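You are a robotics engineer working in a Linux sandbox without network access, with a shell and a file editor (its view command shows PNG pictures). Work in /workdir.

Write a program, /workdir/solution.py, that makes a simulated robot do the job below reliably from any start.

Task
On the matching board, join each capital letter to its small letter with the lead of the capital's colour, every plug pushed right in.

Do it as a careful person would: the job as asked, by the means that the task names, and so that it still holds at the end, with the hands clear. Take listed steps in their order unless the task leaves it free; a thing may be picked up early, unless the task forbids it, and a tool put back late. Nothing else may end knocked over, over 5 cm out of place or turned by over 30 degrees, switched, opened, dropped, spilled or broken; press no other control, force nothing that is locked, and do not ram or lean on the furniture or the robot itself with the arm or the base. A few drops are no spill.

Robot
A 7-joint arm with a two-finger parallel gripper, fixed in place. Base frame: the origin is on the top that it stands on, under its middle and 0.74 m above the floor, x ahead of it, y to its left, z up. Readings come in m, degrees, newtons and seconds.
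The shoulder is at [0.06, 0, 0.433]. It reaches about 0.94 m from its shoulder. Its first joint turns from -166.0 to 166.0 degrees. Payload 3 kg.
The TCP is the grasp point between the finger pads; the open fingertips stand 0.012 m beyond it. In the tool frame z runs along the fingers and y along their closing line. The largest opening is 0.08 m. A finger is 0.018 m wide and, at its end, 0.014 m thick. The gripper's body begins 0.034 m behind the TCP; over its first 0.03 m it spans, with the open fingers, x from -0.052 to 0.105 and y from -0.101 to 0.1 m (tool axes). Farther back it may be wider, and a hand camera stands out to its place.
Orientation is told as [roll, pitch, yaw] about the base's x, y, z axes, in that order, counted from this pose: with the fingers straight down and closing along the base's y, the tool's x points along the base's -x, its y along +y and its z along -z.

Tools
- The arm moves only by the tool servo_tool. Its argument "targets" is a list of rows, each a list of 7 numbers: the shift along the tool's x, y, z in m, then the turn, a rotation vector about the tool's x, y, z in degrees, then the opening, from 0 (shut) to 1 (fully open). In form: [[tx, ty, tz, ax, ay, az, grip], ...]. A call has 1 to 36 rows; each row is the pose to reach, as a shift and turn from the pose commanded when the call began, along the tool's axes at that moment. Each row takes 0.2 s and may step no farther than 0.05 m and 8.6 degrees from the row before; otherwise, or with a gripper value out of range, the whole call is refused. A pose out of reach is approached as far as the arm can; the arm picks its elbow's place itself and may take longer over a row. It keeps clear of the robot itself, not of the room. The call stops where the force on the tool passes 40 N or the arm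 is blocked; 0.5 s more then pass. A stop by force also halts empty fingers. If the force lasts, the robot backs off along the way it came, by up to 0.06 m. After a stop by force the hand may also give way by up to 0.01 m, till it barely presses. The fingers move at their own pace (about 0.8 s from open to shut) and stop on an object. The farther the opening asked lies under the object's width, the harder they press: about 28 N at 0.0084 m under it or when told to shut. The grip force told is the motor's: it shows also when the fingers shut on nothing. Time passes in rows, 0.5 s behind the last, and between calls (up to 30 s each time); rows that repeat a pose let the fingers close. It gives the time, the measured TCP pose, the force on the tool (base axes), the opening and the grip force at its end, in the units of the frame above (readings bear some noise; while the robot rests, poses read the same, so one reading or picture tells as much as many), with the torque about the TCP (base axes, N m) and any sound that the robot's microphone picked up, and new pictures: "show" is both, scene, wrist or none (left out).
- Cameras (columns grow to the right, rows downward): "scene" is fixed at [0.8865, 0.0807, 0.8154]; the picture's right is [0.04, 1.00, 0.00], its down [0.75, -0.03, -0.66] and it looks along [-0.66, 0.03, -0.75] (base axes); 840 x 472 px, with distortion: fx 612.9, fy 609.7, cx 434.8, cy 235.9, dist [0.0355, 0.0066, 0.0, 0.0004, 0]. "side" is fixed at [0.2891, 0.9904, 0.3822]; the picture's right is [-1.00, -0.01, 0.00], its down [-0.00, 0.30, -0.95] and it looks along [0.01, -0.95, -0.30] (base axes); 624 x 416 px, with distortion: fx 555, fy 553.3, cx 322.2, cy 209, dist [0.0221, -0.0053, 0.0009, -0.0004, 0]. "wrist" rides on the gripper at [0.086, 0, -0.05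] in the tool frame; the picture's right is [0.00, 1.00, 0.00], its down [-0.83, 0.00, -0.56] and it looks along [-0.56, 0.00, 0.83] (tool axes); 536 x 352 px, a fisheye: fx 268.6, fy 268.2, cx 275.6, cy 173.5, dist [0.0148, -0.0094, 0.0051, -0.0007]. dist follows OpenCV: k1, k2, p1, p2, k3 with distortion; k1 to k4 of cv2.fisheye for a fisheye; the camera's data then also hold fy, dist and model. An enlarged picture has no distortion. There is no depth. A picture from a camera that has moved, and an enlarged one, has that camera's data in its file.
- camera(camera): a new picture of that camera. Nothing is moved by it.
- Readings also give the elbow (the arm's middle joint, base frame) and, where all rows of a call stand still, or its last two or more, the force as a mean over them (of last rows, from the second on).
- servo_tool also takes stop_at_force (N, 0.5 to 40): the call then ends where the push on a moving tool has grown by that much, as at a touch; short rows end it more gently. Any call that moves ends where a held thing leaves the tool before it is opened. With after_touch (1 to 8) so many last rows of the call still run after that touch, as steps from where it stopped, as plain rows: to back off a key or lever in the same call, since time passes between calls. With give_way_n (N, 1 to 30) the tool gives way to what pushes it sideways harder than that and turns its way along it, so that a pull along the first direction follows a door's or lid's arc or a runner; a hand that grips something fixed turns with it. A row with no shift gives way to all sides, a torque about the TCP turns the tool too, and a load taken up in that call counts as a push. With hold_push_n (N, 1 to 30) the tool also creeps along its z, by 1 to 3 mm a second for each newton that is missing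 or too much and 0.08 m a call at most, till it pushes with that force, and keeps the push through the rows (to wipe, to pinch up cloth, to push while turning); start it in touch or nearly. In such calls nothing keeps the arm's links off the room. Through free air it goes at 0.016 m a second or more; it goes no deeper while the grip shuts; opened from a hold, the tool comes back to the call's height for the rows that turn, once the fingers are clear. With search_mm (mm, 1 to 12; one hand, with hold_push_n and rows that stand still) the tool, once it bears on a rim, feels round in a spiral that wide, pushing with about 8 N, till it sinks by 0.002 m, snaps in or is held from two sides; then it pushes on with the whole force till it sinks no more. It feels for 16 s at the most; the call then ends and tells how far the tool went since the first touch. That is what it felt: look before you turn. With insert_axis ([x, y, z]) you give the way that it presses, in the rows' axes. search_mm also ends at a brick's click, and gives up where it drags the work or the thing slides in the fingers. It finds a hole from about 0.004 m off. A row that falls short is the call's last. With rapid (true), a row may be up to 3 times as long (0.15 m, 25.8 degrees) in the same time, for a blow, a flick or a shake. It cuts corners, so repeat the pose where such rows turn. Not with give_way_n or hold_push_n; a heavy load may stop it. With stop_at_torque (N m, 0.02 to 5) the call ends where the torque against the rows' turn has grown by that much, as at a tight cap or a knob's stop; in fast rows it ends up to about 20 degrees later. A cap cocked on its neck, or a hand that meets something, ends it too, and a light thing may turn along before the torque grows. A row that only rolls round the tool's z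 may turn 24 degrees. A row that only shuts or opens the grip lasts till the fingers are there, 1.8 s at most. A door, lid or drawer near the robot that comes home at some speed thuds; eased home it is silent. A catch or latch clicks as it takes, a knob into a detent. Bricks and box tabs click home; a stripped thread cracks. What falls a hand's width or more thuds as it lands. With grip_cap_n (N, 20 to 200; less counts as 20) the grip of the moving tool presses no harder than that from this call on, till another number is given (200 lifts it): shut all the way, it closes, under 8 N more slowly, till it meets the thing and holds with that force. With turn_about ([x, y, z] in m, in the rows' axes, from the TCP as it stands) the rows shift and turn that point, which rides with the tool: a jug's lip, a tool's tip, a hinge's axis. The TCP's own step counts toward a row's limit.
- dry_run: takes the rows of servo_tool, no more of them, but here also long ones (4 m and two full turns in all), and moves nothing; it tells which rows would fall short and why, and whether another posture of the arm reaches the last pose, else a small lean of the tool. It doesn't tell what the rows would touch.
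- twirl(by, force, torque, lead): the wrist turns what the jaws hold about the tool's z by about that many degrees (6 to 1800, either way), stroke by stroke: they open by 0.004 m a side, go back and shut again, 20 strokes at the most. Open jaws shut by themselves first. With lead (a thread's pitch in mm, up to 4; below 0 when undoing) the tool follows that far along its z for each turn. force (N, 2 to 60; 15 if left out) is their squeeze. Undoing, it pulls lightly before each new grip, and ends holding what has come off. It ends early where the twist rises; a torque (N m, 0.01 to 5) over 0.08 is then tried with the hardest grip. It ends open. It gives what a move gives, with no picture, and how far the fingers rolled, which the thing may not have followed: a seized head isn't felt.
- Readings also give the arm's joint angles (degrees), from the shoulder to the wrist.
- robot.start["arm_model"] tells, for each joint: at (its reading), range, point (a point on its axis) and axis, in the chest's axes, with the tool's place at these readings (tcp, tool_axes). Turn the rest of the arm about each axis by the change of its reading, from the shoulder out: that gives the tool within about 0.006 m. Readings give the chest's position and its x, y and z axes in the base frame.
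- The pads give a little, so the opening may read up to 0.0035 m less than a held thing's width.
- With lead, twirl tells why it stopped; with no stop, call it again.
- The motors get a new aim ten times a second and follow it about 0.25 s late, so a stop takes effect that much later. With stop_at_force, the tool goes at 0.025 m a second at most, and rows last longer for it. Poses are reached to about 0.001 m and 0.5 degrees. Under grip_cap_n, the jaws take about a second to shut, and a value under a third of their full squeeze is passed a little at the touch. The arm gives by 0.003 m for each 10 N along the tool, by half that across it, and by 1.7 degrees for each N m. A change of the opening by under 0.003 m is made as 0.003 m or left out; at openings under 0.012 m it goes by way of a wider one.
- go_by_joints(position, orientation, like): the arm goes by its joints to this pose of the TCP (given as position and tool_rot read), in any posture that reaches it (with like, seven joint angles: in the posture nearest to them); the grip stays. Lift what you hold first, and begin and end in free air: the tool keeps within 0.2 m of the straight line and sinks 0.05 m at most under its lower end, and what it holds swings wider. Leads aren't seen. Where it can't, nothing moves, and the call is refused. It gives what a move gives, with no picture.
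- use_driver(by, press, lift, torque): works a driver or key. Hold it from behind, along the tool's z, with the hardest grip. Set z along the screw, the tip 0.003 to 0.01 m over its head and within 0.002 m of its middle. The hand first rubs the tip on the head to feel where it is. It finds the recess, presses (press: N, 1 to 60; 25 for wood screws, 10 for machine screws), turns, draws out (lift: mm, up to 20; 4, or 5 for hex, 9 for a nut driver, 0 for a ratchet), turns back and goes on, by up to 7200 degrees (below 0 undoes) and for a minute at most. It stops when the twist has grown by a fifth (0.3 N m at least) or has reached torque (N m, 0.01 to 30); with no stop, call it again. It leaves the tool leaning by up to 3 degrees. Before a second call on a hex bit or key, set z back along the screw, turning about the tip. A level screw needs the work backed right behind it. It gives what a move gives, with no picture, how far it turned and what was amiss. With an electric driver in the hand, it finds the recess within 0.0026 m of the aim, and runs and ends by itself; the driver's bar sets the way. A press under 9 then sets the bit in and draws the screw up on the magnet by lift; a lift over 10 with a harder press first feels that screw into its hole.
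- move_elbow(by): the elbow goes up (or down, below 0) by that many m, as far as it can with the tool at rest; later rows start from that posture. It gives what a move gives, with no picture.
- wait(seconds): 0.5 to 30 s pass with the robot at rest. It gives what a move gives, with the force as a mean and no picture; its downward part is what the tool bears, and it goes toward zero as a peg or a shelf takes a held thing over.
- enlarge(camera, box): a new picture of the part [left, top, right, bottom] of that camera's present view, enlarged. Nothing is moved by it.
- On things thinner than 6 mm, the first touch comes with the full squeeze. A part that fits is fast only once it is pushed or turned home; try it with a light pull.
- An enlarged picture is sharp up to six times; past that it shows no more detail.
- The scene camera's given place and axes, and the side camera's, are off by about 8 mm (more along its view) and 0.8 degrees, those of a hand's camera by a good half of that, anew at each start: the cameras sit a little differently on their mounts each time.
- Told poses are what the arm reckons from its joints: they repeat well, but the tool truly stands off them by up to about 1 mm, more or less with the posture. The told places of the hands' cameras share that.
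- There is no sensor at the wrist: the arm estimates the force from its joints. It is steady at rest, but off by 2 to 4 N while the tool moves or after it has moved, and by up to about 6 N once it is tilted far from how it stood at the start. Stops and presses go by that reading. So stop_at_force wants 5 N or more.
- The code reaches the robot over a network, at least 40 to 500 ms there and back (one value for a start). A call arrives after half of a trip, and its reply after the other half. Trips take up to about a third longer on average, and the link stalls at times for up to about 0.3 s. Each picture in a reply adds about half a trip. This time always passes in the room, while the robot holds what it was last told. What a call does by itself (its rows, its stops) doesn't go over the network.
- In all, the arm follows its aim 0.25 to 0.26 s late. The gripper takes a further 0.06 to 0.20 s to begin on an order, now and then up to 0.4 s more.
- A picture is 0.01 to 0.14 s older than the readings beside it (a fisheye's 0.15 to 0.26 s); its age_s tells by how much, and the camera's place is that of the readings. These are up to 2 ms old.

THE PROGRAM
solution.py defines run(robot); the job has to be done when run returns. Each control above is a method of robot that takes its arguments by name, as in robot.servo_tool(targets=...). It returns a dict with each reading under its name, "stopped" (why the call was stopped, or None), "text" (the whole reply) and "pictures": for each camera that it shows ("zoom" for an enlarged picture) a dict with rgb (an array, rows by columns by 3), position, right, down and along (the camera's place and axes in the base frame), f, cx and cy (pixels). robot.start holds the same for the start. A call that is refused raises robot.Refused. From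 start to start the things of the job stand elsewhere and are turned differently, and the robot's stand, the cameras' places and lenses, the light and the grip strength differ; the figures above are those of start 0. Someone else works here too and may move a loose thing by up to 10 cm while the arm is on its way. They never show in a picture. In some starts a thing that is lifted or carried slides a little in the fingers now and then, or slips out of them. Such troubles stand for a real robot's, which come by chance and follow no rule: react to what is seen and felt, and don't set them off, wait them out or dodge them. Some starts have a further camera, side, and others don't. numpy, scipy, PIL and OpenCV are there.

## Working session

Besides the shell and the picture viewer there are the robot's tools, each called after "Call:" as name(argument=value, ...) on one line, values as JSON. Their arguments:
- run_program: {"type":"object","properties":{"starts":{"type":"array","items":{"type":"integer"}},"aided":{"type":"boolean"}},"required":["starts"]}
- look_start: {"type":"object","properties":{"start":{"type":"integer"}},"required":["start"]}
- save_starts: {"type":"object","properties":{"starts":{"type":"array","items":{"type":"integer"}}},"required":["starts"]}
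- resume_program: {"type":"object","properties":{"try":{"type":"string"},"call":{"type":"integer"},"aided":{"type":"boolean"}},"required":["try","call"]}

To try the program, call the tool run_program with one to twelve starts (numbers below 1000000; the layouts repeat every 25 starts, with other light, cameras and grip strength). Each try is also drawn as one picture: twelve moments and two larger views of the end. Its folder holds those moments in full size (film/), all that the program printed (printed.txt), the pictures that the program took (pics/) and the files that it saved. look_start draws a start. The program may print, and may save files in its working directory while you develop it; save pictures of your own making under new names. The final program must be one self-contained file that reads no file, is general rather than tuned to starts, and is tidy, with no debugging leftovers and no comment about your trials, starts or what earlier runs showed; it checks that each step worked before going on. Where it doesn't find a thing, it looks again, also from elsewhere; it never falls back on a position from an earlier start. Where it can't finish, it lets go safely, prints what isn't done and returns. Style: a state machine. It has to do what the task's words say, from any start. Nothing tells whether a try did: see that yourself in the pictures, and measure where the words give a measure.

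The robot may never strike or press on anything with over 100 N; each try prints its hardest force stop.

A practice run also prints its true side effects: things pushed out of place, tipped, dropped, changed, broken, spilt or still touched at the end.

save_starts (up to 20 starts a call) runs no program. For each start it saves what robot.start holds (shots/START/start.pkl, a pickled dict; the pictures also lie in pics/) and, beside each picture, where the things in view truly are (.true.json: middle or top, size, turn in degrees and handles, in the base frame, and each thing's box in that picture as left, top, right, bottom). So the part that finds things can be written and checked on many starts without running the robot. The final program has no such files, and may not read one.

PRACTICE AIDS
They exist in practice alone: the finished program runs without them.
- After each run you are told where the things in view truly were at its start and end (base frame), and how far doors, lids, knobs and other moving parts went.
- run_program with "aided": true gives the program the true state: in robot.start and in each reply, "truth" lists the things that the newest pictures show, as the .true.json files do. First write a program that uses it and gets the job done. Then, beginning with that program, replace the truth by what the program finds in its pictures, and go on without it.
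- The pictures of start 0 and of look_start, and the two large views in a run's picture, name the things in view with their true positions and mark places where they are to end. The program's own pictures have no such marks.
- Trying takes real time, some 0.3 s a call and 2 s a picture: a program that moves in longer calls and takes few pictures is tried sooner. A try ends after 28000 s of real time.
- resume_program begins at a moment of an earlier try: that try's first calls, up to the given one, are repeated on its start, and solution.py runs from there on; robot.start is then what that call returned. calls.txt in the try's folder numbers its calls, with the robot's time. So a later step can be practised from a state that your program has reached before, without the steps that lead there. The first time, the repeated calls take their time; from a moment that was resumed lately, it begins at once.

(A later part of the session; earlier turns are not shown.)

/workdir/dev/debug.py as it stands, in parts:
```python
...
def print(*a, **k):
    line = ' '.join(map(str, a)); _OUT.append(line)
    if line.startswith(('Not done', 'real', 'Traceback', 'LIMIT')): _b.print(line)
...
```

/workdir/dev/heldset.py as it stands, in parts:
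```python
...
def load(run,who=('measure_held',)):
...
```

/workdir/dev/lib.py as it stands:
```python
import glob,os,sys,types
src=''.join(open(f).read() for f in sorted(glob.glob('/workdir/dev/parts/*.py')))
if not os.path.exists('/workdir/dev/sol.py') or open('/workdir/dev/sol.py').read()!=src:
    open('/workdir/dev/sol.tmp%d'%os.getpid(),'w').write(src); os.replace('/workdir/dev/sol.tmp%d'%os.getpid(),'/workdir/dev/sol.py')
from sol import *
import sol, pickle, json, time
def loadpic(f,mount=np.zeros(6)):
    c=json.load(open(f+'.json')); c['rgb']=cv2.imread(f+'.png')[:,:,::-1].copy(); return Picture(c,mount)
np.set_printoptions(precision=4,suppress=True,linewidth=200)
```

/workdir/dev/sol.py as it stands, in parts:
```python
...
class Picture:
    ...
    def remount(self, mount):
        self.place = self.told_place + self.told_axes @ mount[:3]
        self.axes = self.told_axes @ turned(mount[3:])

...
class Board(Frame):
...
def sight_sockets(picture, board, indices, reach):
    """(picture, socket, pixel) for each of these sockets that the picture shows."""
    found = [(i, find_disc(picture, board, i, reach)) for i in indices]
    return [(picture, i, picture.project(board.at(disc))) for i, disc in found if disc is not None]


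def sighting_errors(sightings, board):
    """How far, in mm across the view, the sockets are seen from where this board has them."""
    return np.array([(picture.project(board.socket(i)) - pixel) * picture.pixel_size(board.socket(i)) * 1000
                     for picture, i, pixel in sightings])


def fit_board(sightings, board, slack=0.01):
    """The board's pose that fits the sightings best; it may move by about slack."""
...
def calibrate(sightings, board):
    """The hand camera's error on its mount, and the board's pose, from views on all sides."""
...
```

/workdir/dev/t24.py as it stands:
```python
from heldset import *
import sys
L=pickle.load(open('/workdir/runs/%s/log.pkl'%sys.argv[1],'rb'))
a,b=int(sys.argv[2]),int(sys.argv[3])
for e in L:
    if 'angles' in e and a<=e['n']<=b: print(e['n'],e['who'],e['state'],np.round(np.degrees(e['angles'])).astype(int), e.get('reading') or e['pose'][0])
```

```bash
cd /workdir/dev; ./brief.sh 029_start55 029_start70 029_start63 029_start57 029_start67 029_start73; cat ../runs/029_start60/trace.txt | head -20;  cat ../runs/029_start72/trace.txt | head
```

```text
== 029_start55
{board [0.2445 0.2082 0.0404] 103.6 table [-0.2   -0.42   0.52   0.655]} 
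#31 t46 blue>D: n2 g3.8/l0 a14.4 [#51 LIFT] [#57 RELAY] [0.381 0.482 0.015] yaw -200 [#65 LET_GO] [#66 BACK_OFF] 
#74 t136 blue>D: n1 g0.2/l50 a51.2 [#99 LIFT] az130 T0 a51.2 a51.2 <snap> st-0.75 
#132 t240 pink>A: n2 g1.6/l50 a49.5 [#160 LIFT] az-68 T0 a50.0 a48.3 <snap> st-0.25 
#192 t351 green>C: n2 g0.0/l50 a45.7 [#214 LIFT] az106 T0 a44.6 a44.0 <snap> st0.0 
#249 t460 yellow>B: n2 g6.8/l35 a26.7 [#274 LIFT] [#279 RELAY] [ 0.31 -0.325 0.018] yaw -180 [#285 LET_GO] [#286 BACK_OFF] 
#295 t556 yellow>B: n1 g0.0/l50 a62.4 [#320 LIFT] az-83 T0 a60.7 a61.3 <snap> st-1.0 
#354 t673 yellow>b: n1 g1.5/l47 a47.2 [#378 LIFT] T0 [#387 REGAIN_BOARD] T0 [#394 REGAIN_BOARD] T0 [#401 REGAIN_BOARD] T0 [#408 REGAIN_BOARD] T0 [#415 REGAIN_BOARD] [#415 RELAY] [0.368 0.061 0.015] yaw -258 [#422 LET_GO] [#423 BACK_OFF] 
#429 t816 yellow>b: n1 g1.0/l47 {descend True dz 0.0042} a47.1 [#448 LIFT] T0 a46.5 a46.5 <snap> st-0.25 
#477 t915 green>c: n0 n0 
#496 t944 green>c: n0 n0 
#514 t975 green>c: n0 n0 
#530 t1001 green>c: n0 n0 g10.0/l0/CORD {descend True dz 0.0048} [#554 LIFT] [#557 RELAY] [0.093 0.331 0.017] yaw 30 [#564 LET_GO] [#565 BACK_OFF] <thud> 
#571 t1089 pink>a: n1 g6.1/l0 a1.5 [#591 LIFT] [#594 RELAY] [0.402 0.061 0.012] yaw -246 [#599 LET_GO] [#600 BACK_OFF] 
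#607 t1172 pink>a: n1 g0.0/l50 a49.5 [#630 LIFT] T0 a50.1 a48.9 <snap> st0.25 
#660 t1278 blue>d: n1 g5.5/l-15 a-12.3 [#683 LIFT] [#687 RELAY] [-0.083 0.564 0.015] yaw -30 [#692 LET_GO] [#693 BACK_OFF] 
#703 t1373 blue>d: n1 g0.9/l47 a48.6 [#734 LIFT] T0 a48.6 a48.0 <snap> st-0.25 
#768 t1506 green>c: n1 
#780 t1524 green>c: n1 {LIMIT} {real 2436 t1534 home [0, 1, 2, 3, 5, 6, 7] seek3:2 seek1:2 seek7:2 regain7:5 seek4:6 seek5:2 seek6:2}
== 029_start70
{board [0.2581 0.2677 0.042 ] 104.3 table [-0.2  -0.36  0.51  0.65]} 
#30 t44 blue>D: n2 g4.0/l-15 a-0.3 [#53 LIFT] [#59 RELAY] [0.075 0.576 0.018] yaw 0 [#66 LET_GO] [#67 BACK_OFF] 
#76 t124 blue>D: n1 g0.6/l50 {descend True dz 0.0015} a49.1 [#99 LIFT] az134 T0 a47.4 a47.4 [#116 WITHDRAW] a49.7 <snap> st-0.75 
#134 t224 green>C: n2 g0.0/l50 a47.1 [#160 LIFT] az158 T0 a39.1 [#175 RELAY] [0.42 0.046 0.016] yaw -100 [#183 LET_GO] [#184 BACK_OFF] 
#191 t339 green>C: n1 g0.0/l50 a49.0 [#217 LIFT] az158 T0 a43.3 a41.0 <snap> st-0.25 
#256 t451 pink>A: n2 g2.5/l50 a49.2 [#277 LIFT] az-49 T0 a25.7 [#288 RELAY] [-0.065 -0.265 0.016] yaw -0 [#296 LET_GO] [#297 BACK_OFF] 
#309 t558 pink>A: n1 g0.0/l50 a49.9 [#335 LIFT] az-49 T0 a39.1 [#349 RELAY] [ 0.386 -0.19 0.016] yaw 80 [#357 LET_GO] [#358 BACK_OFF] 
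#366 t669 pink>A: n1 g0.0/l50 a49.4 [#389 LIFT] az-49 T0 a50.0 a48.8 <snap> st-0.25 
#421 t767 yellow>B: n2 g0.0/l50 a52.1 [#445 LIFT] az-79 T0 a44.7 a44.1 [#462 WITHDRAW] a45.2 [#468 WITHDRAW] a43.0 <snap> st-0.5 
#488 t882 yellow>b: n1 g9.8/l-20/CORD/NONE [#498 BACK_OFF] 
#505 t915 yellow>b: n1 g11.2/l20/CORD [#524 LIFT] [#528 RELAY] [0.405 0.083 0.016] yaw -42 [#534 LET_GO] [#535 BACK_OFF] 
#541 t984 yellow>b: n1 g4.6/l35 a35.5 [#562 LIFT] [#565 RELAY] [0.44 0.405 0.016] yaw -138 [#570 LET_GO] [#571 BACK_OFF] 
#579 t1067 yellow>b: n1 g1.2/l38 a38.0 [#604 LIFT] T0 a45.4 a40.9 <snap> st-0.75 <thud> 
#639 t1186 pink>a: n1 g0.0/l50 a48.4 [#664 LIFT] T0 a49.6 a50.1 <snap> st-0.25 
#693 t1280 green>c: n1 g1.6/l38/NONE [#704 BACK_OFF] <thud> 
#710 t1306 green>c: n1 g0.0/l50 a48.9 [#734 LIFT] T0 a48.4 {cord at [-0.0011  0.0007] [-0.7817  0.6236]} [#745 SWEEP] a46.1 a42.6 <snap> st-0.25 
#774 t1420 blue>d: n1 g8.3/l20/CORD [#792 LIFT] [#795 RELAY] [0.051 0.425 0.016] yaw 24 [#800 LET_GO] [#801 BACK_OFF] 
#808 t1489 blue>d: n1 g0.0/l50 a65.9 [#834 LIFT] [#838 RELAY] [-0.032 0.558 0.016] yaw -12 [#842 LET_GO] [#843 BACK_OFF] 
#850 t1565 blue>d: n1 g0.0/l24/NONE [#865 BACK_OFF] 
#872 t1598 blue>d: n1 g2.7/l50/NONE [#887 BACK_OFF] 
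#896 t1635 blue>d: n1 g2.7/l50 {descend True dz 0.0016} a49.3 [#921 LIFT] T0 a45.9 a44.8 st4.75 [#942 PRESS] <snap> st0.0 [#957 INSPECT] st-1.0 st0.0 st5.5 st5.25 st-1.0 st3.5 st1.0 st0.25 st0.0 st-0.25 st-0.25 [#975 TIDY] [#975 FINISH] {real 2698 t1760 home [0, 1, 2, 3, 4, 5, 6, 7] seek3:2 seek2:2 seek0:3 seek7:4 seek4:2 seek6:5}
== 029_start63
{board [0.2861 0.2219 0.0398] 118.2 table [-0.2  -0.4   0.51  0.65]} 
#24 t36 blue>D: n2 g0.0/l50 a49.9 [#46 LIFT] az130 T0 a44.2 a41.3 <snap> st0.0 
#81 t136 green>C: n2 g0.0/l50 a46.3 [#106 LIFT] az127 T0 a43.4 a40.0 [#126 RELAY] [0.384 0.005 0.016] yaw -100 [#137 LET_GO] [#138 BACK_OFF] 
#145 t264 green>C: n1 g0.1/l50 a47.3 [#169 LIFT] az127 T0 a43.3 a40.4 [#191 WITHDRAW] a40.4 [#197 WITHDRAW] a40.4 <snap> st0.25 
#218 t389 yellow>B: n2 g6.5/l35 a35.2 [#239 LIFT] [#243 RELAY] [0.386 0.005 0.017] yaw -80 [#249 LET_GO] [#250 BACK_OFF] 
#257 t464 pink>A: n2 g4.2/l-30 a-16.5 [#283 LIFT] [#287 RELAY] [ 0.004 -0.305 0.017] yaw 0 [#293 LET_GO] [#294 BACK_OFF] 
#306 t556 pink>A: n1 g0.5/l47 a44.9 [#331 LIFT] az-98 T0 a39.7 [#343 RELAY] [ 0.005 -0.305 0.016] yaw 0 [#354 LET_GO] [#355 BACK_OFF] 
#366 t675 pink>A: n1 g0.0/l50 a49.6 [#396 LIFT] az-98 T0 a50.2 a47.9 [#418 WITHDRAW] a47.9 [#424 WITHDRAW] a47.9 st5.5 [#434 PRESS] <snap> st0.0 
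#448 t806 yellow>B: n1 g0.0/l50 a51.3 [#470 LIFT] az-62 T0 a47.3 a46.7 [#488 WITHDRAW] a47.3 [#494 WITHDRAW] a47.3 <snap> st-0.5 
#513 t917 yellow>b: n1 g0.7/l47 a41.1 [#533 LIFT] T0 a41.7 a40.6 <snap> st-0.5 
#561 t1009 pink>a: n1 g0.8/l50 a50.8 [#582 LIFT] T0 a44.5 a45.1 <snap> st-0.25 
#612 t1103 green>c: n1 g1.2/l44 a58.7 [#639 LIFT] [#642 RELAY] [0.02 0.371 0.015] yaw -30 [#648 LET_GO] [#649 BACK_OFF] 
#658 t1194 green>c: n1 g5.6/l35 [#684 LIFT] [#688 RELAY] [-0.015 0.389 0.018] yaw -210 [#694 LET_GO] [#695 BACK_OFF] 
#703 t1275 green>c: n1 g5.8/l35 a33.0 [#726 LIFT] [#730 RELAY] [0.371 0.471 0.015] yaw -126 [#736 LET_GO] [#737 BACK_OFF] 
#744 t1364 green>c: n1 g1.4/l50 a35.2 [#769 LIFT] T0 a35.2 a35.8 <snap> st0.0 
#800 t1463 blue>d: n1 g0.0/l50 a49.4 [#824 LIFT] T0 a47.7 a46.6 <snap> st-0.5 [#855 INSPECT] st0.5 st1.25 st4.75 st4.25 st0.5 st0.25 st-0.5 st0.25 st-1.75 st0.25 [#873 TIDY] [#873 FINISH] {real 2388 t1585 home [0, 1, 2, 3, 4, 5, 6, 7] seek2:2 seek1:2 seek0:3 seek4:4}
== 029_start57
{board [0.2478 0.2395 0.0408] 81.3 table [-0.195 -0.41   0.51   0.65 ]} 
#31 t46 blue>D: n2 g0.2/l50 a47.9 [#51 LIFT] az129 T0 a47.9 a47.9 st1.5 
#79 t140 green>C: n2 g0.0/l50 a48.1 [#103 LIFT] az141 T0 a48.1 a47.6 <snap> st-0.5 
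#140 t253 pink>A: n2 g6.3/l35 [#163 LIFT] [#169 RELAY] [ 0.39 -0.136 0.016] yaw -100 [#178 LET_GO] [#179 BACK_OFF] 
#187 t343 pink>A: n1 g0.0/l50 a45.8 [#210 LIFT] az-54 T0 a46.9 a46.9 <snap> st0.0 
#242 t447 yellow>B: n2 g0.0/l50 a48.3 [#268 LIFT] az138 T5 a47.1 a46.6 <snap> st-0.25 
#302 t560 yellow>b: n1 g6.7/l35 a49.6 [#328 LIFT] T0 a50.2 a49.0 <snap> st-1.0 
#358 t666 pink>a: n1 g1.3/l38 a37.8 [#383 LIFT] T0 a37.8 a37.8 <snap> st-0.25 
#413 t768 green>c: n1 g0.0/l50 a48.9 [#437 LIFT] T0 a48.9 a48.9 st4.0 {pinched} [#462 PULL_OUT] a50.6 [#466 SWEEP] a51.1 a51.1 st2.75 [#487 PRESS] st2.25 [#493 PRESS] st2.5 [#501 PRESS] st2.25 [#509 PULL_OUT] a50.0 a50.6 a50.6 st4.25 {pinched} [#529 PRESS] <snap> st-0.5 
#543 t989 blue>d: n0 n0 n1 g0.0/l50 a51.3 [#576 LIFT] T0 a50.7 a51.3 <snap> st-0.5 [#607 INSPECT] st1.5 st0.5 st-1.75 st6.25 st-0.5 st0.25 st0.75 st0.25 st-1.5 [#624 TIDY] {pull (7, array([ 0.055,  0.   , -0.   ])) gaps [ 91. 118. -27.  84.] board [0.2499 0.2393] 82} [#645 TIDY] {pull (7, array([ 0.055,  0.   , -0.   ])) gaps [ 91. 120. -28.  86.] board [0.2514 0.2399] 81} [#664 TIDY] {pull (7, array([ 0.055,  0.   , -0.   ])) gaps [ 92. 122. -28.  87.] board [0.2529 0.2406] 81} [#682 TIDY] [#682 FINISH] {real 2286 t1254 home [0, 1, 2, 3, 4, 5, 6, 7] seek0:2 pull4:2}
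== 029_start67
{board [0.2837 0.2088 0.0404] 114.3 table [-0.2   -0.405  0.515  0.655]} 
#29 t46 blue>D: n2 g0.4/l50 a47.0 [#49 LIFT] az132 T0 a44.7 a44.1 st1.75 
#79 t147 green>C: n2 g0.0/l50 a47.6 [#104 LIFT] az114 T0 a47.6 a47.0 <snap> st0.25 
#139 t260 pink>A: n2 g6.6/l35 a35.1 [#161 LIFT] [#167 RELAY] [0.386 0.001 0.02 ] yaw -80 [#176 LET_GO] [#177 BACK_OFF] 
#184 t346 pink>A: n1 g0.0/l50 a37.1 [#206 LIFT] [#211 RELAY] [ 0.386 -0.27 0.015] yaw 80 [#217 LET_GO] [#218 BACK_OFF] 
#227 t433 pink>A: n1 g0.0/l50 a47.8 [#247 LIFT] az-66 T0 a49.0 a48.4 <snap> st0.0 
#276 t533 yellow>B: n2 g0.0/l50 a48.3 [#298 LIFT] az-75 T0 a38.5 [#311 RELAY] [ 0.24 -0.31 0.015] yaw -180 [#327 LET_GO] [#328 BACK_OFF] 
#339 t667 yellow>B: n1 g0.0/l50 a59.5 [#366 LIFT] az-75 T0 a57.8 a58.4 <snap> st-0.75 
#403 t792 yellow>b: n1 g0.0/l50 a45.7 [#424 LIFT] T0 a45.7 a45.7 <snap> st-0.25 
#453 t896 pink>a: n1 g2.0/l38 a39.9 [#474 LIFT] T0 a39.9 a39.3 st5.0 [#496 PRESS] <snap> st0.0 
#512 t1010 green>c: n1 g0.7/l44 a42.9 [#538 LIFT] T0 a42.9 a43.5 st4.0 [#565 PRESS] <snap> st-0.75 
#577 t1153 blue>d: n1 g0.3/l50 a48.3 [#600 LIFT] T0 a48.9 a48.3 <snap> st-0.25 [#632 INSPECT] st-2.0 st-1.0 st13.75 st-1.75 st-2.0 st-0.75 st-0.25 st-2.0 st-1.75 [#650 TIDY] {pull (7, array([ 0.0329,  0.012 , -0.    ])) gaps [105.  -8.  59.  55.] board [0.2832 0.2086] 114} [#670 TIDY] {pull (7, array([ 0.0329,  0.012 , -0.    ])) gaps [106.  -8.  60.  56.] board [0.2841 0.2086] 114} [#691 TIDY] {pull (7, array([ 0.0329,  0.012 , -0.    ])) gaps [106.  -8.  61.  57.] board [0.2844 0.2092] 113} [#713 TIDY] [#713 FINISH] {real 2033 t1420 home [0, 1, 2, 3, 4, 5, 6, 7] seek0:3 seek1:2}
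== 029_start73
{board [0.2515 0.2618 0.0402] 82.1 table [-0.2   -0.365  0.51   0.655]} 
#30 t50 blue>D: n2 g0.0/l41 {descend True dz -0.0017} a32.2 [#49 LIFT] [#52 RELAY] [0.075 0.535 0.021] yaw -0 [#57 LET_GO] [#58 BACK_OFF] 
#65 t125 blue>D: n1 g0.4/l50 a49.1 [#87 LIFT] az133 T0 a49.7 a49.7 <snap> st-0.5 
#114 t222 green>C: n2 g0.0/l50 a47.4 [#140 LIFT] az142 T0 a48.6 a48.0 <snap> st-0.25 
#174 t338 pink>A: n2 g2.1/l50 a47.9 [#199 LIFT] az-53 T0 a49.6 a49.6 [#216 WITHDRAW] a49.0 st5.25 [#226 PRESS] <snap> st-0.5 
#241 t465 yellow>B: n2 g6.1/l20 a35.6 [#264 LIFT] [#268 RELAY] [ 0.11 -0.269 0.019] yaw 0 [#275 LET_GO] [#276 BACK_OFF] 
#288 t562 yellow>B: n1 g0.0/l50 a52.9 [#313 LIFT] az142 T0 a50.1 a49.5 <snap> st-0.5 
#346 t676 yellow>b: n1 g0.2/l47 a48.0 [#374 LIFT] T0 a47.4 a45.7 <snap> st-0.25 
#406 t801 pink>a: n1 g0.6/l50 a51.0 [#433 LIFT] T0 a50.4 a49.8 st3.25 [#457 PRESS] st2.75 [#464 PRESS] <snap> st1.5 
#480 t940 green>c: n1 g0.1/l50 a51.2 [#509 LIFT] T0 a46.1 a47.8 <snap> st-0.25 
#541 t1063 blue>d: n1 g0.0/l50 a50.9 [#568 LIFT] T0 a49.7 a49.2 <snap> st0.0 [#600 INSPECT] st0.5 st0.75 st5.0 st4.5 st0.25 st1.75 st-0.5 st0.25 st-0.5 st0.25 [#617 TIDY] {pull (4, array([ 0.045,  0.   , -0.   ])) gaps [ 93.  51. -10. 108.] board [0.2517 0.262 ] 82} [#637 TIDY] {pull (4, array([ 0.05,  0.  , -0.  ])) gaps [ 95.  50. -13. 107.] board [0.2531 0.2609] 83} [#738 FINISH] {real 1927 t1391 home [0, 1, 2, 3, 4, 5, 6, 7] seek3:2 seek1:2}
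#0 t0 survey 
#4 t5 study 
#20 t32 survey 
#28 t44 study 
#46 t73 survey 
#52 t85 study 
#71 t114 survey 
#78 t125 study 
#94 t152 survey 
#102 t164 study 
#120 t194 survey 
#126 t205 study 
#145 t233 survey 
#145 t233 finish 
Not done: the matching board was not found.
real 164 t236 home [] 
#0 t0 survey 
#7 t11 study 
#19 t32 survey 
#26 t43 study 
#32 t53 survey 
#37 t60 study 
#50 t81 survey 
#55 t90 study 
#68 t112 survey 
#74 t122 study 
```

```bash
cd /workdir/dev; cat pics.py | head -30; python3 pics.py 4 240 029_start60:1-46 029_start72:1-26; python3 - <<'EOF'
import pickle
for r in ('029_start60','029_start72'):
    L=pickle.load(open('/workdir/runs/%s/log.pkl'%r,'rb'))
    for e in L[:16]:
        if 'pic' in e: print(r,e['n'],e['who'],e['reading'],e['board'] and e['board'][0].round(3))
EOF
```

```text
# pics.py cols height run:from-to[:who,who] ...
from heldset import *
import sys
cols,h=int(sys.argv[1]),int(sys.argv[2]); ims=[]; cache={}
for a in sys.argv[3:]:
    run,rng,*who=a.split(':'); lo,hi=map(int,(rng.split('-')*2)[:2])
    L=cache.get(run) or cache.setdefault(run,pickle.load(open('/workdir/runs/%s/log.pkl'%run,'rb')))
    fs=sorted(glob.glob('/workdir/runs/%s/pics/*_zoom.png'%run),key=lambda f:int(os.path.basename(f).split('_')[0]))
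    P=[e for e in L if 'pic' in e]
    for e,f in zip(P,fs[-len(P):]):
        if lo<=e['n']<=hi and (not who or e['who'] in who[0].split(',')):
            im=cv2.imread(f); im=cv2.resize(im,(h,h),interpolation=cv2.INTER_AREA)
            cv2.putText(im,'%s #%d %s'%(run.split('start')[1],e['n'],e['who']),(3,13),0,0.45,(0,0,255),1); ims.append(im)
while len(ims)%cols: ims.append(ims[0]*0)
cv2.imwrite('/workdir/v/a.jpg',np.vstack([np.hstack(ims[k:k+cols]) for k in range(0,len(ims),cols)]),[1,88])
029_start60 4 survey [0.3911, -0.0001, 0.4597] None
029_start60 8 study [0.3217, -0.2483, 0.2209] [ 0.302 -0.212  0.04 ]
029_start60 11 study [0.3015, -0.2124, 0.225] [ 0.302 -0.212  0.04 ]
029_start60 15 study [0.3512, -0.2932, 0.1991] [ 0.302 -0.212  0.04 ]
029_start60 20 study [0.3522, -0.2957, 0.1356] [ 0.302 -0.212  0.04 ]
029_start60 28 survey [0.3837, 0.224, 0.4607] [ 0.302 -0.212  0.04 ]
029_start60 34 study [0.3085, -0.2489, 0.2208] [ 0.29  -0.212  0.04 ]
029_start60 37 study [0.3017, -0.2125, 0.2247] [ 0.29  -0.212  0.04 ]
029_start60 41 study [0.35, -0.2949, 0.199] [ 0.29  -0.212  0.04 ]
029_start60 46 study [0.3518, -0.2967, 0.1347] [ 0.29  -0.212  0.04 ]
029_start72 7 survey [0.3909, 0.0, 0.4606] None
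029_start72 11 study [0.3107, -0.2358, 0.22] [ 0.29 -0.2   0.04]
029_start72 15 study [0.2989, -0.1831, 0.2388] [ 0.29 -0.2   0.04]
029_start72 19 study [0.3516, -0.2605, 0.2135] [ 0.29 -0.2   0.04]
029_start72 26 survey [0.3838, 0.2247, 0.4608] [ 0.29 -0.2   0.04]
029_start72 32 study [0.3098, -0.2474, 0.2201] [ 0.29  -0.212  0.04 ]
029_start72 37 survey [0.3849, -0.2218, 0.4595] [ 0.29  -0.212  0.04 ]
029_start72 42 study [0.3307, -0.2015, 0.2196] [ 0.306 -0.168  0.04 ]
029_start72 46 study [0.298, -0.1828, 0.24] [ 0.306 -0.168  0.04 ]
```

View /workdir/v/a.jpg

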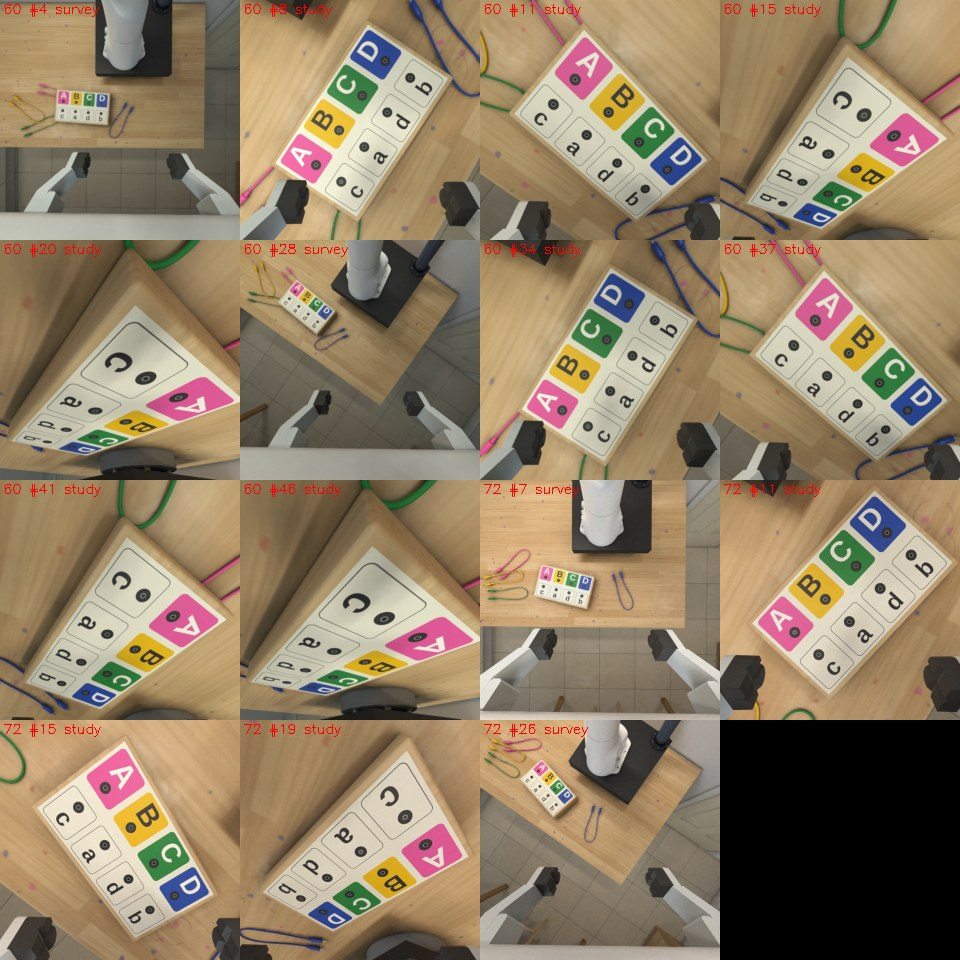

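```bash
cd /workdir/dev; cat > t45.py <<'EOF'
from heldset import *
import sys
for run in sys.argv[1:]:
    L=load(run,('study','survey'))
    groups=[]
    for e in L:
        if e['who']=='survey': groups.append([])
        else: groups[-1].append(e)
    for g in groups[:3]:
        board=Board(*g[0]['board']); pics=[]; S=[]; out=[]; mount=np.zeros(6)
        for e in g:
            p=e['picture']; p.remount(mount)
            b0=board
            s0=len(sight_sockets(p,board,range(8),0.016))
            pics.append(p); S+=sight_sockets(p,board,range(8),0.016)
            if len(S)<3: break
            if len(pics)==1: board=fit_board(S,board,0.03)
            S=[s for q in pics for s in sight_sockets(q,board,range(8),0.016)]
            mount,board=calibrate(S,board)
            out.append('%d/%d'%(s0,len(sight_sockets(p,board,range(8),0.003))))
        S=[s for q in pics for s in sight_sockets(q,board,range(8),0.003)]
        print(run,out,len(S),np.round(mount[:3]*1000,1),np.round(np.degrees(mount[3:]),2),board.place, S and np.abs(sighting_errors(S,board)).max().round(2))
EOF
python3 t45.py 029_start60 029_start72 029_start58 029_start69 029_start63
```

```text
029_start60 ['8/8', '8/8', '8/8', '8/8'] 32 [-7.  -2.3 -1.8] [ 0.06 -0.28 -0.39] [ 0.2961 -0.2126  0.0419] 0.21
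029_start60 ['6/8', '8/8', '8/8', '8/8'] 32 [-6.4 -3.6 -1.4] [-0.12 -0.4  -0.24] [ 0.296  -0.2126  0.0414] 0.14
029_start60 ['8/8', '8/8', '8/8', '8/8'] 32 [-6.1 -2.8 -2.1] [-0.01 -0.45 -0.08] [ 0.2962 -0.2127  0.042 ] 0.29
029_start72 ['3/8', '8/8', '8/8'] 24 [-1.7  5.7 15.3] [-0.09 -0.37 -0.34] [ 0.3002 -0.1889  0.0394] 0.12
029_start72 [] 0 [0. 0. 0.] [0. 0. 0.] [ 0.29  -0.212  0.04 ] []
029_start72 ['6/8', '8/8', '8/8'] 24 [-1.1  6.  14.8] [-0.04 -0.51 -0.01] [ 0.3003 -0.189   0.0401] 0.07
029_start58 ['7/8', '8/8', '8/8', '8/8'] 32 [-1.3  4.5 -8.1] [-0.98 -0.02  0.19] [ 0.2883 -0.1552  0.0402] 0.12
029_start69 ['8/8', '8/8', '8/8', '8/8'] 32 [ 0.4  0.3 -2. ] [-0.14 -0.26 -0.05] [ 0.2689 -0.1594  0.0401] 0.11
029_start63 ['8/8', '8/8', '8/8', '8/8'] 32 [-4.5 -0.7 -1.2] [-0.41  0.02 -0.62] [0.2861 0.2219 0.0398] 0.2
```

```bash
cd /workdir/runs; sed -n '/t1[0-9]* tidy/,$p' 029_start57/trace.txt | cut -c1-170 | head -12; sed -n '/ tidy/,$p' 029_start53/trace.txt | cut -c1-170; sed -n '/ tidy/,$p' 029_start73/trace.txt | cut -c1-170 | head; sed -n '625,646p' 029_start57/calls.txt | cut -c1-150
```

```text
#624 t1130 tidy 
     pull (7, array([ 0.055,  0.   , -0.   ])) gaps [ 91. 118. -27.  84.] board [0.2499 0.2393] 82
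     #634 STOP 5: dF as much as was aske [0.2976, 0.3337, 0.0637] F [2.7, 2.3, -0.6]
#636 t1154 leave 
#645 t1170 tidy 
     pull (7, array([ 0.055,  0.   , -0.   ])) gaps [ 91. 120. -28.  86.] board [0.2514 0.2399] 81
     #654 STOP 6: dF as much as was aske [0.3005, 0.3337, 0.0643] F [3.5, 1.7, -0.4]
#656 t1196 leave 
#664 t1210 tidy 
     pull (7, array([ 0.055,  0.   , -0.   ])) gaps [ 92. 122. -28.  87.] board [0.2529 0.2406] 81
     #672 STOP 5: dF as much as was aske [0.304, 0.3339, 0.0641] F [3.6, 1.1, -0.4]
#674 t1236 leave 
#686 t1375 tidy 
     pull (4, array([ 0.0611, -0.0222, -0.    ])) gaps [ 64.  56. -23. 111.] board [0.2363 0.24  ] 70
#698 t1404 leave 
     under b<y
#712 t1426 tidy 
     pull (4, array([ 0.0329, -0.012 , -0.    ])) gaps [110.  59. -27.  88.] board [0.2602 0.2176] 90
#726 t1460 leave 
#810 t1568 finish 
real 2781 t1571 home [0, 1, 2, 3, 4, 5, 6, 7] seek3:2 seek0:2 seek1:2 seek7:2 seek5:2
#617 t1199 tidy 
     pull (4, array([ 0.045,  0.   , -0.   ])) gaps [ 93.  51. -10. 108.] board [0.2517 0.262 ] 82
     #627 STOP 6: dF as much as was aske [0.2746, 0.1596, 0.0634] F [2.4, 1.0, -0.2]
#629 t1229 leave 
     under y<g
#637 t1244 tidy 
     pull (4, array([ 0.05,  0.  , -0.  ])) gaps [ 95.  50. -13. 107.] board [0.2531 0.2609] 83
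#647 t1275 leave 
#738 t1387 finish 
real 1927 t1391 home [0, 1, 2, 3, 4, 5, 6, 7] seek3:2 seek1:2
625 1131.9 s move_elbow
626 1134.4 s servo_tool
627 1135.3 s move_elbow
628 1136.8 s servo_tool
629 1140.2 s servo_tool
630 1143.9 s servo_tool
631 1146.5 s servo_tool
632 1147.6 s servo_tool
633 1149.0 s servo_tool
634 1150.7 s servo_tool
635 1152.0 s servo_tool
636 1154.0 s servo_tool
637 1156.7 s servo_tool
638 1158.5 s servo_tool
639 1159.9 s move_elbow
640 1163.5 s servo_tool
641 1167.4 s servo_tool
642 1168.3 s move_elbow
643 1169.6 s servo_tool
644 1169.7 s enlarge
645 1169.9 s enlarge
646 1171.7 s move_elbow
```

```bash
cd /workdir/dev; cat t30.py | head -20; python3 t30.py 029_start55 029_start70 029_start63 029_start53 029_start58 2>&1 | cut -c1-150; python3 pics.py 4 300 029_start55:352-430:overlook,\<listcomp\>,align,regain_board,confirm
```

```text
import pickle,sys,numpy as np
for run in sys.argv[1:]:
    L=pickle.load(open('/workdir/runs/%s/log.pkl'%run,'rb'))
    print('==',run); last=None; lastn=0
    for e in L:
        T=e.get('truth')
        if not T: continue
        for t in T:
            if 'board' in t['name']:
                p=np.array(t.get('centre',t.get('top'))); a=t.get('yaw') or 0
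                if last is None or np.linalg.norm(p-last[0])>0.0025 or abs(a-last[1])>1:
                    print('  #%d..%d'%(lastn,e['n']),e.get('state'),e.get('lead'),e.get('socket'),p,a); last=(p,a)
                lastn=e['n']
== 029_start55
  #0..10 study None None [0.243 0.209 0.021] 104.0
  #51..73 overlook 3 3 [0.258 0.204 0.02 ] 98.0
  #378..387 align 1 7 [0.29  0.227 0.02 ] 113.0
  #387..389 regain_board 1 7 [0.287 0.24  0.02 ] 113.0
  #389..394 align 1 7 [0.304 0.281 0.02 ] 126.0
  #396..401 align 1 7 [0.313 0.323 0.02 ] 140.0
  #403..408 align 1 7 [0.3   0.358 0.02 ] 145.0
  #410..415 align 1 7 [0.292 0.395 0.02 ] 156.0
  #415..428 overlook 1 7 [0.236 0.387 0.02 ] 138.0
== 029_start70
  #0..11 study None None [0.255 0.267 0.021] 104.0
  #630..644 seek 0 5 [0.278 0.417 0.02 ] 108.0
== 029_start63
  #0..7 study None None [0.285 0.221 0.02 ] 118.0
  #639..657 overlook 2 4 [0.252 0.239 0.02 ] 118.0
== 029_start53
  #0..10 study None None [0.247 0.219 0.021] 78.0
  #191..209 overlook 0 0 [0.271 0.197 0.02 ] 90.0
  #421..434 align 1 7 [0.23  0.241 0.02 ] 72.0
  #454..461 overlook 1 7 [0.234 0.241 0.02 ] 70.0
  #686..705 overlook 2 4 [0.267 0.221 0.02 ] 84.0
  #707..748 overlook 2 4 [0.285 0.207 0.02 ] 91.0
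== 029_start58
  #0..11 study None None [ 0.287 -0.155  0.02 ] 101.0
  #491..511 overlook 2 4 [ 0.3   -0.157  0.02 ] 105.0
```

View /workdir/v/a.jpg

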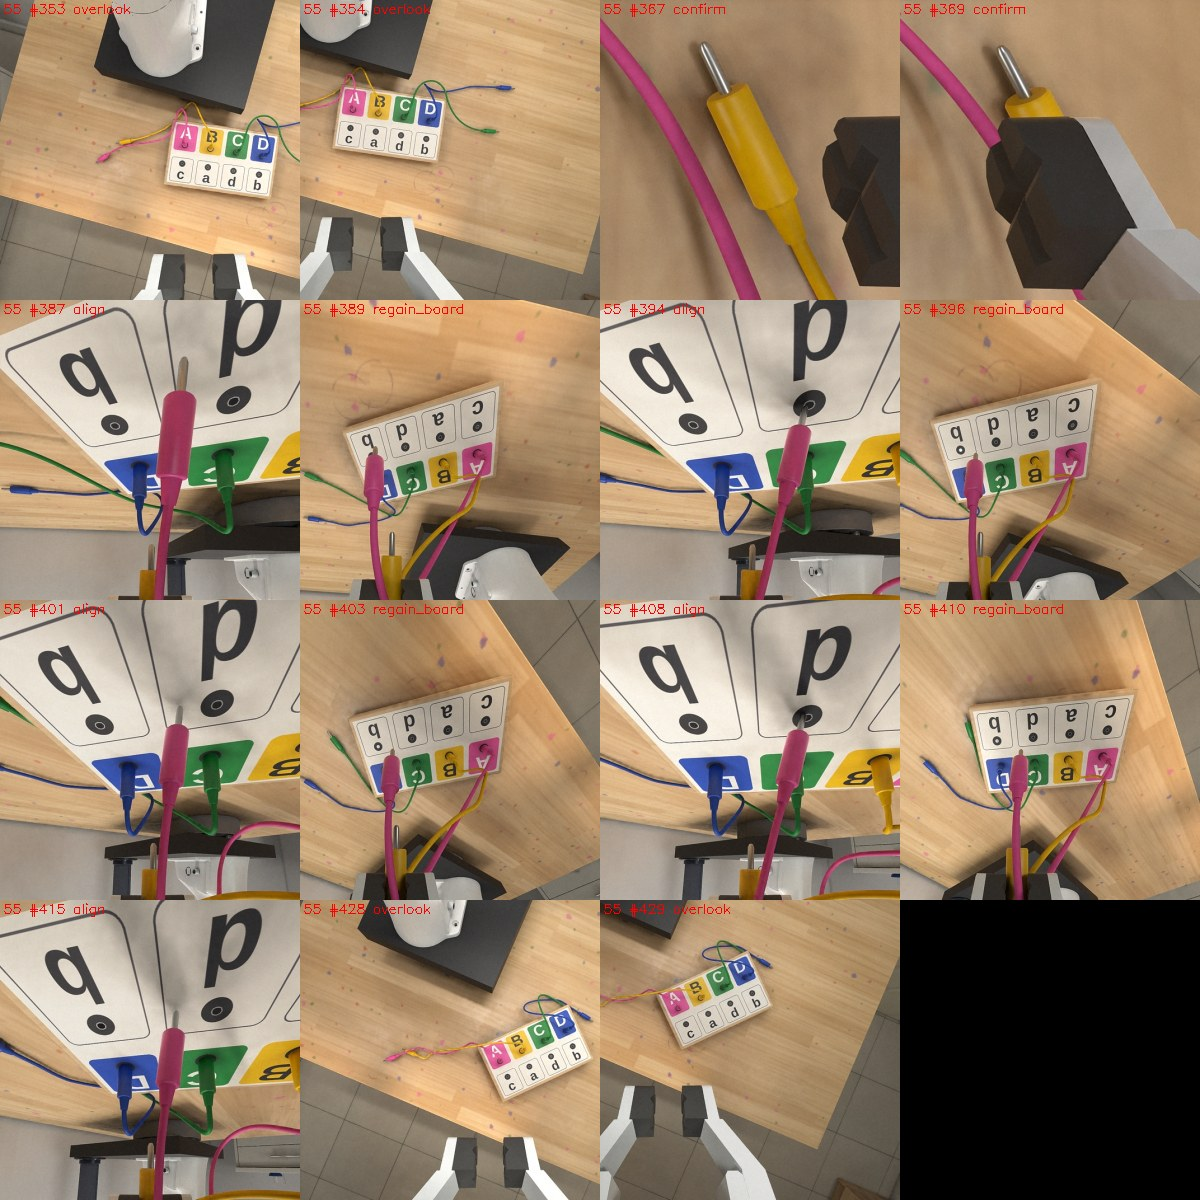

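```bash
cd /workdir/runs; grep -A3 "^#37[0-9].* take" 029_start55/trace.txt | cut -c1-150; for d in 028_* 029_*; do echo -n "$d: "; grep -A3 " take" $d/trace.txt | grep -o "gap .*" | awk '{printf "%.1f ", $2*1000}'; echo; done; cd ../dev; python3 pics.py 4 300 029_start55:372-378 029_start70:620-650:overlook,\<listcomp\>,align,look_at_socket 029_start53:191-209:overlook,\<listcomp\> 029_start53:410-435:overlook,\<listcomp\>,align,measure_held
```

```text
#372 t705 take 
     held True a47.2 grip[-5.8  0.3  7.7] tilt 89.9 true 90 gap 0.0109
#378 t714 lift 
#380 t721 carry 
028_start52: 11.1 11.1 10.9 11.1 11.1 11.1 11.1 11.1 11.1 10.7 11.1 
028_start53: 10.5 11.0 11.0 11.0 11.0 11.0 11.0 10.7 10.7 11.0 11.0 10.7 10.5 10.7 10.7 
028_start54: 10.9 10.9 10.9 10.5 10.9 10.9 10.7 10.9 10.9 10.9 10.9 
028_start55: 10.9 10.9 10.9 10.5 10.5 10.9 10.9 10.9 10.9 10.9 10.5 10.9 10.9 10.9 
028_start56: 11.2 11.2 10.9 10.9 11.2 10.9 10.5 11.2 10.5 10.9 10.9 
028_start62: 10.8 10.8 10.8 10.8 10.8 10.8 10.8 10.8 
028_start63: 10.7 10.7 10.3 10.7 10.3 10.7 10.7 10.5 11.0 12.0 10.7 10.7 10.5 10.7 10.5 10.7 
028_start66: 10.8 10.4 10.8 10.8 10.4 10.8 10.8 10.8 10.8 
028_start67: 10.8 10.4 11.6 10.8 10.8 11.2 10.4 10.8 10.8 11.2 10.8 11.2 10.4 
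028_start68: 10.6 10.9 11.2 10.9 11.2 10.9 11.2 10.6 10.6 
028_start69: 10.4 10.9 10.9 10.4 10.9 10.5 10.9 10.9 10.9 10.9 11.7 10.7 
028_start74: 10.4 10.9 10.9 10.9 10.9 10.9 10.9 10.9 10.4 
029_start53: 11.0 11.0 11.0 11.0 10.7 11.0 11.0 11.0 10.7 10.7 10.7 
029_start55: 10.9 10.9 10.9 10.5 10.9 10.9 10.9 10.5 10.9 10.5 10.9 10.9 
029_start57: 10.9 10.9 10.9 10.9 11.0 10.9 10.9 10.9 
029_start58: 10.5 10.9 10.9 10.5 10.9 10.5 10.5 10.9 
029_start60: 
029_start63: 10.7 10.7 10.7 11.0 10.5 10.7 10.7 10.5 10.7 10.7 10.5 11.0 10.5 10.5 
029_start67: 10.4 10.8 11.2 10.8 10.8 10.8 11.2 11.2 11.2 10.4 10.8 
029_start68: 10.9 10.9 10.9 10.9 10.9 10.9 10.9 10.9 10.9 10.6 10.9 
029_start69: 10.9 10.9 10.9 10.9 10.9 10.5 10.4 10.9 10.9 10.9 
029_start70: 10.8 10.8 10.6 10.8 10.8 10.8 10.8 10.6 10.8 10.8 10.3 10.8 11.0 10.8 
029_start72: 
029_start73: 10.4 11.0 11.0 11.1 11.0 10.7 10.6 11.1 10.6 10.6 
```

View /workdir/v/a.jpg

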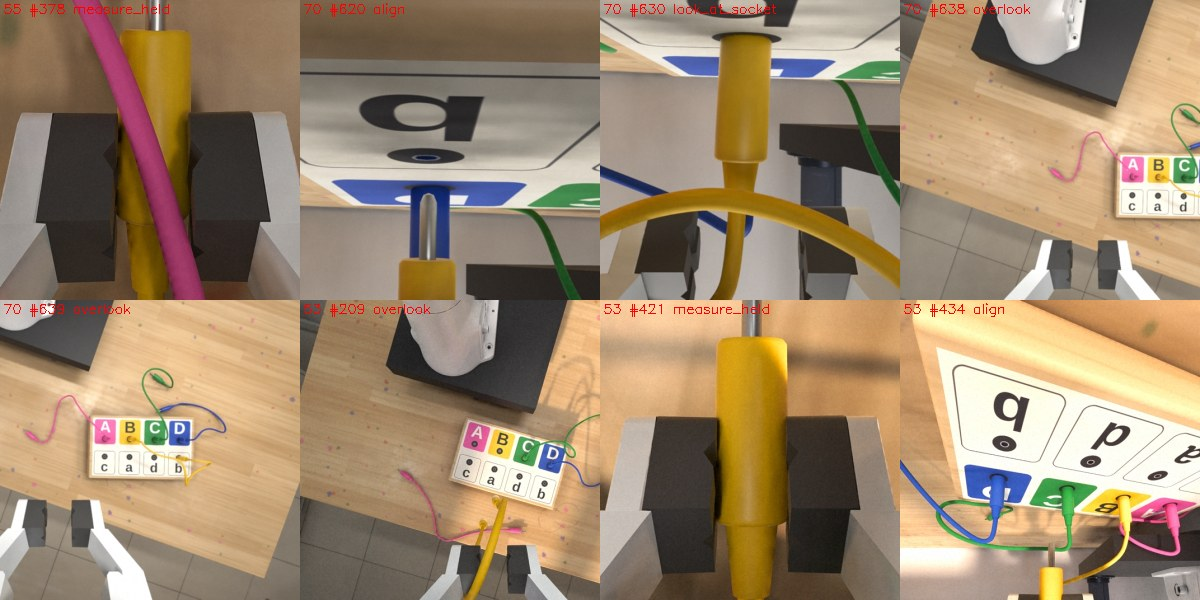

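```bash
cd /workdir/dev; sed -n '/^#579 /,/^#639 /p' ../runs/029_start70/trace.txt | cut -c1-160; sed -n '/^#1[5-9][0-9] .*seek/,/^#2[3-9][0-9] /p' ../runs/029_start53/trace.txt | cut -c1-160 | head -50; python3 t24.py 029_start70 596 640; python3 pics.py 5 240 029_start70:578-631 029_start53:172-225
```

```text
#579 t1067 seek yellow>b
     near (y [0.441 0.399 0.006] az60 dip-0) +0
#586 t1075 approach 
     grasp cost 1.2 yaw -120 lean 38 open 0.023 -> (y [0.439 0.399 0.004] az60 dip1) [ 54  40  -6 120 152  20  21]
#597 t1096 take 
     held True a38.0 grip[-5.9  0.5  7.2] tilt 90.2 true 90 gap 0.0108
#604 t1106 lift 
     #611 STOP 16: dF as much as was ask [0.3929, 0.356, 0.2677] F [-1.2, -2.9, -5.5]
#611 t1142 carry 
     turn 0 [  61   35  -11  118   34   78 -168]
#615 t1150 align 
     held True a45.4 grip[-1.3  0.1  2.4] tilt 7.5 true 3 gap 0.0108
#620 t1156 enter 
     held True a40.9 grip[-5.9  0.3  7.4] tilt 4.6 true 4 gap 0.0108
     #625 STOP 13: dF as much as was ask [0.2649, 0.3716, 0.0759] F [-0.4, 0.8, 0.3]
     tip [-0.1  0.5 -4.4]
#626 t1164 push 
     #627 STOP 11: dF as much as was ask heard snap [0.2653, 0.372, 0.0652] F [0.2, -0.2, -0.4]
     tip [  0.1   0.2 -14.4]
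#627 t1167 release 
     stands -0.75 b [0.256, 0.37, 0.052]
#630 t1171 leave 
     #634 heard thud [0.3443, 0.3151, 0.3392] F [-0.9, 0.4, -3.6]
#639 t1186 seek pink>a
#162 t308 seek pink>A
     near (p [ 0.18  -0.1    0.006] az-76 dip1) (p [ 0.218 -0.087  0.005] az-76 dip2) +1
#171 t322 approach 
     grasp cost 6.7 yaw -232 lean -30 open 0.032 -> (p [ 0.22  -0.087  0.006] az-76 dip1) [ -19   25   -8  159   34   28 -190]
#182 t347 take 
     held True a-21.3 grip[-16.9  -0.4  18.3] tilt 81.2 true 90 gap 0.011
#191 t359 lift 
     #192 SHORT can: row 3 (row 3: the arm would meet th[-34.5, 28.0, 8.0, 166.9, 34.5, 15.4, -190.3] [0.2148, -0.072, 0.0597] F [1.1, -0.1, 0.1]
#192 t362 relay 
     #194 JUMP [0.4401, -0.1793, 0.5799] F [-1.8, 0.0, -0.8]
     laid [ 0.441 -0.181  0.58 ] yaw -25
#194 t378 relay 
     #200 STOP 9: dF as much as was aske [0.3905, -0.094, 0.0182] F [0.7, -0.8, 3.9]
     laid [ 0.391 -0.095  0.018] yaw 80
#200 t397 let_go 
#201 t399 back_off 
     under y<p
#210 t413 seek pink>A
     near (p [ 0.377 -0.064  0.004] az-111 dip0) +2
     near (p [0.438 0.263 0.005] az104 dip1) +0
#222 t433 approach 
     grasp cost 1.2 yaw -64 lean 50 open 0.027 -> (p [0.438 0.264 0.004] az104 dip0) [  2  41  18 129  64  42  20]
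#232 t454 take 
597 state take [ 55  46  -7 118 154  24  19] [0.4345 0.3907 0.0354]
604 measure_held take [ 55  45  -7 118 154  23  19] [0.4335, 0.3904, 0.0409]
604 state lift [ 55  45  -7 118 154  23  19] [0.4344 0.3904 0.0409]
611 state carry [  64    5  -19  141   35   34 -157] [0.3938 0.356  0.2677]
615 state align [  61   35  -11  118   34   78 -168] [0.266  0.3718 0.1477]
616 align align [  61   35  -11  118   34   78 -168] [0.2651, 0.3718, 0.1477]
617 measure_held align [  61   35  -11  118   34   78 -168] [0.2651, 0.3718, 0.1477]
620 align align [  64   39  -11  121   37   64 -172] [0.2589, 0.3698, 0.0874]
620 state enter [  64   39  -11  121   37   64 -172] [0.2602 0.3696 0.0872]
621 measure_held enter [  64   39  -11  121   37   64 -172] [0.2589, 0.3698, 0.0874]
626 state push [  61   44  -10  116   36   69 -173] [0.2661 0.3714 0.0751]
627 state release [  60   46   -9  115   36   69 -173] [0.2666 0.3718 0.065 ]
630 look_at_socket release [  60   41   -9  118   35   69 -172] [0.2592, 0.3689, 0.0915]
630 state leave [  60   41   -9  118   35   69 -172] [0.2606 0.369  0.0914]
632 state overlook [  57   39  -12  109   31   80 -169] [0.3254 0.3855 0.148 ]
638 overlook overlook [ 64  -8 -31 125   4  95  15] [0.3679, 0.227, 0.4304]
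639 overlook overlook [ 64  -8 -31 125   4  95  15] [0.3679, 0.227, 0.4304]
639 state choose [ 64  -8 -31 125   4  95  15] [0.3687 0.2269 0.4307]
639 state seek [ 64  -8 -31 125   4  95  15] [0.3687 0.2269 0.4307]
```

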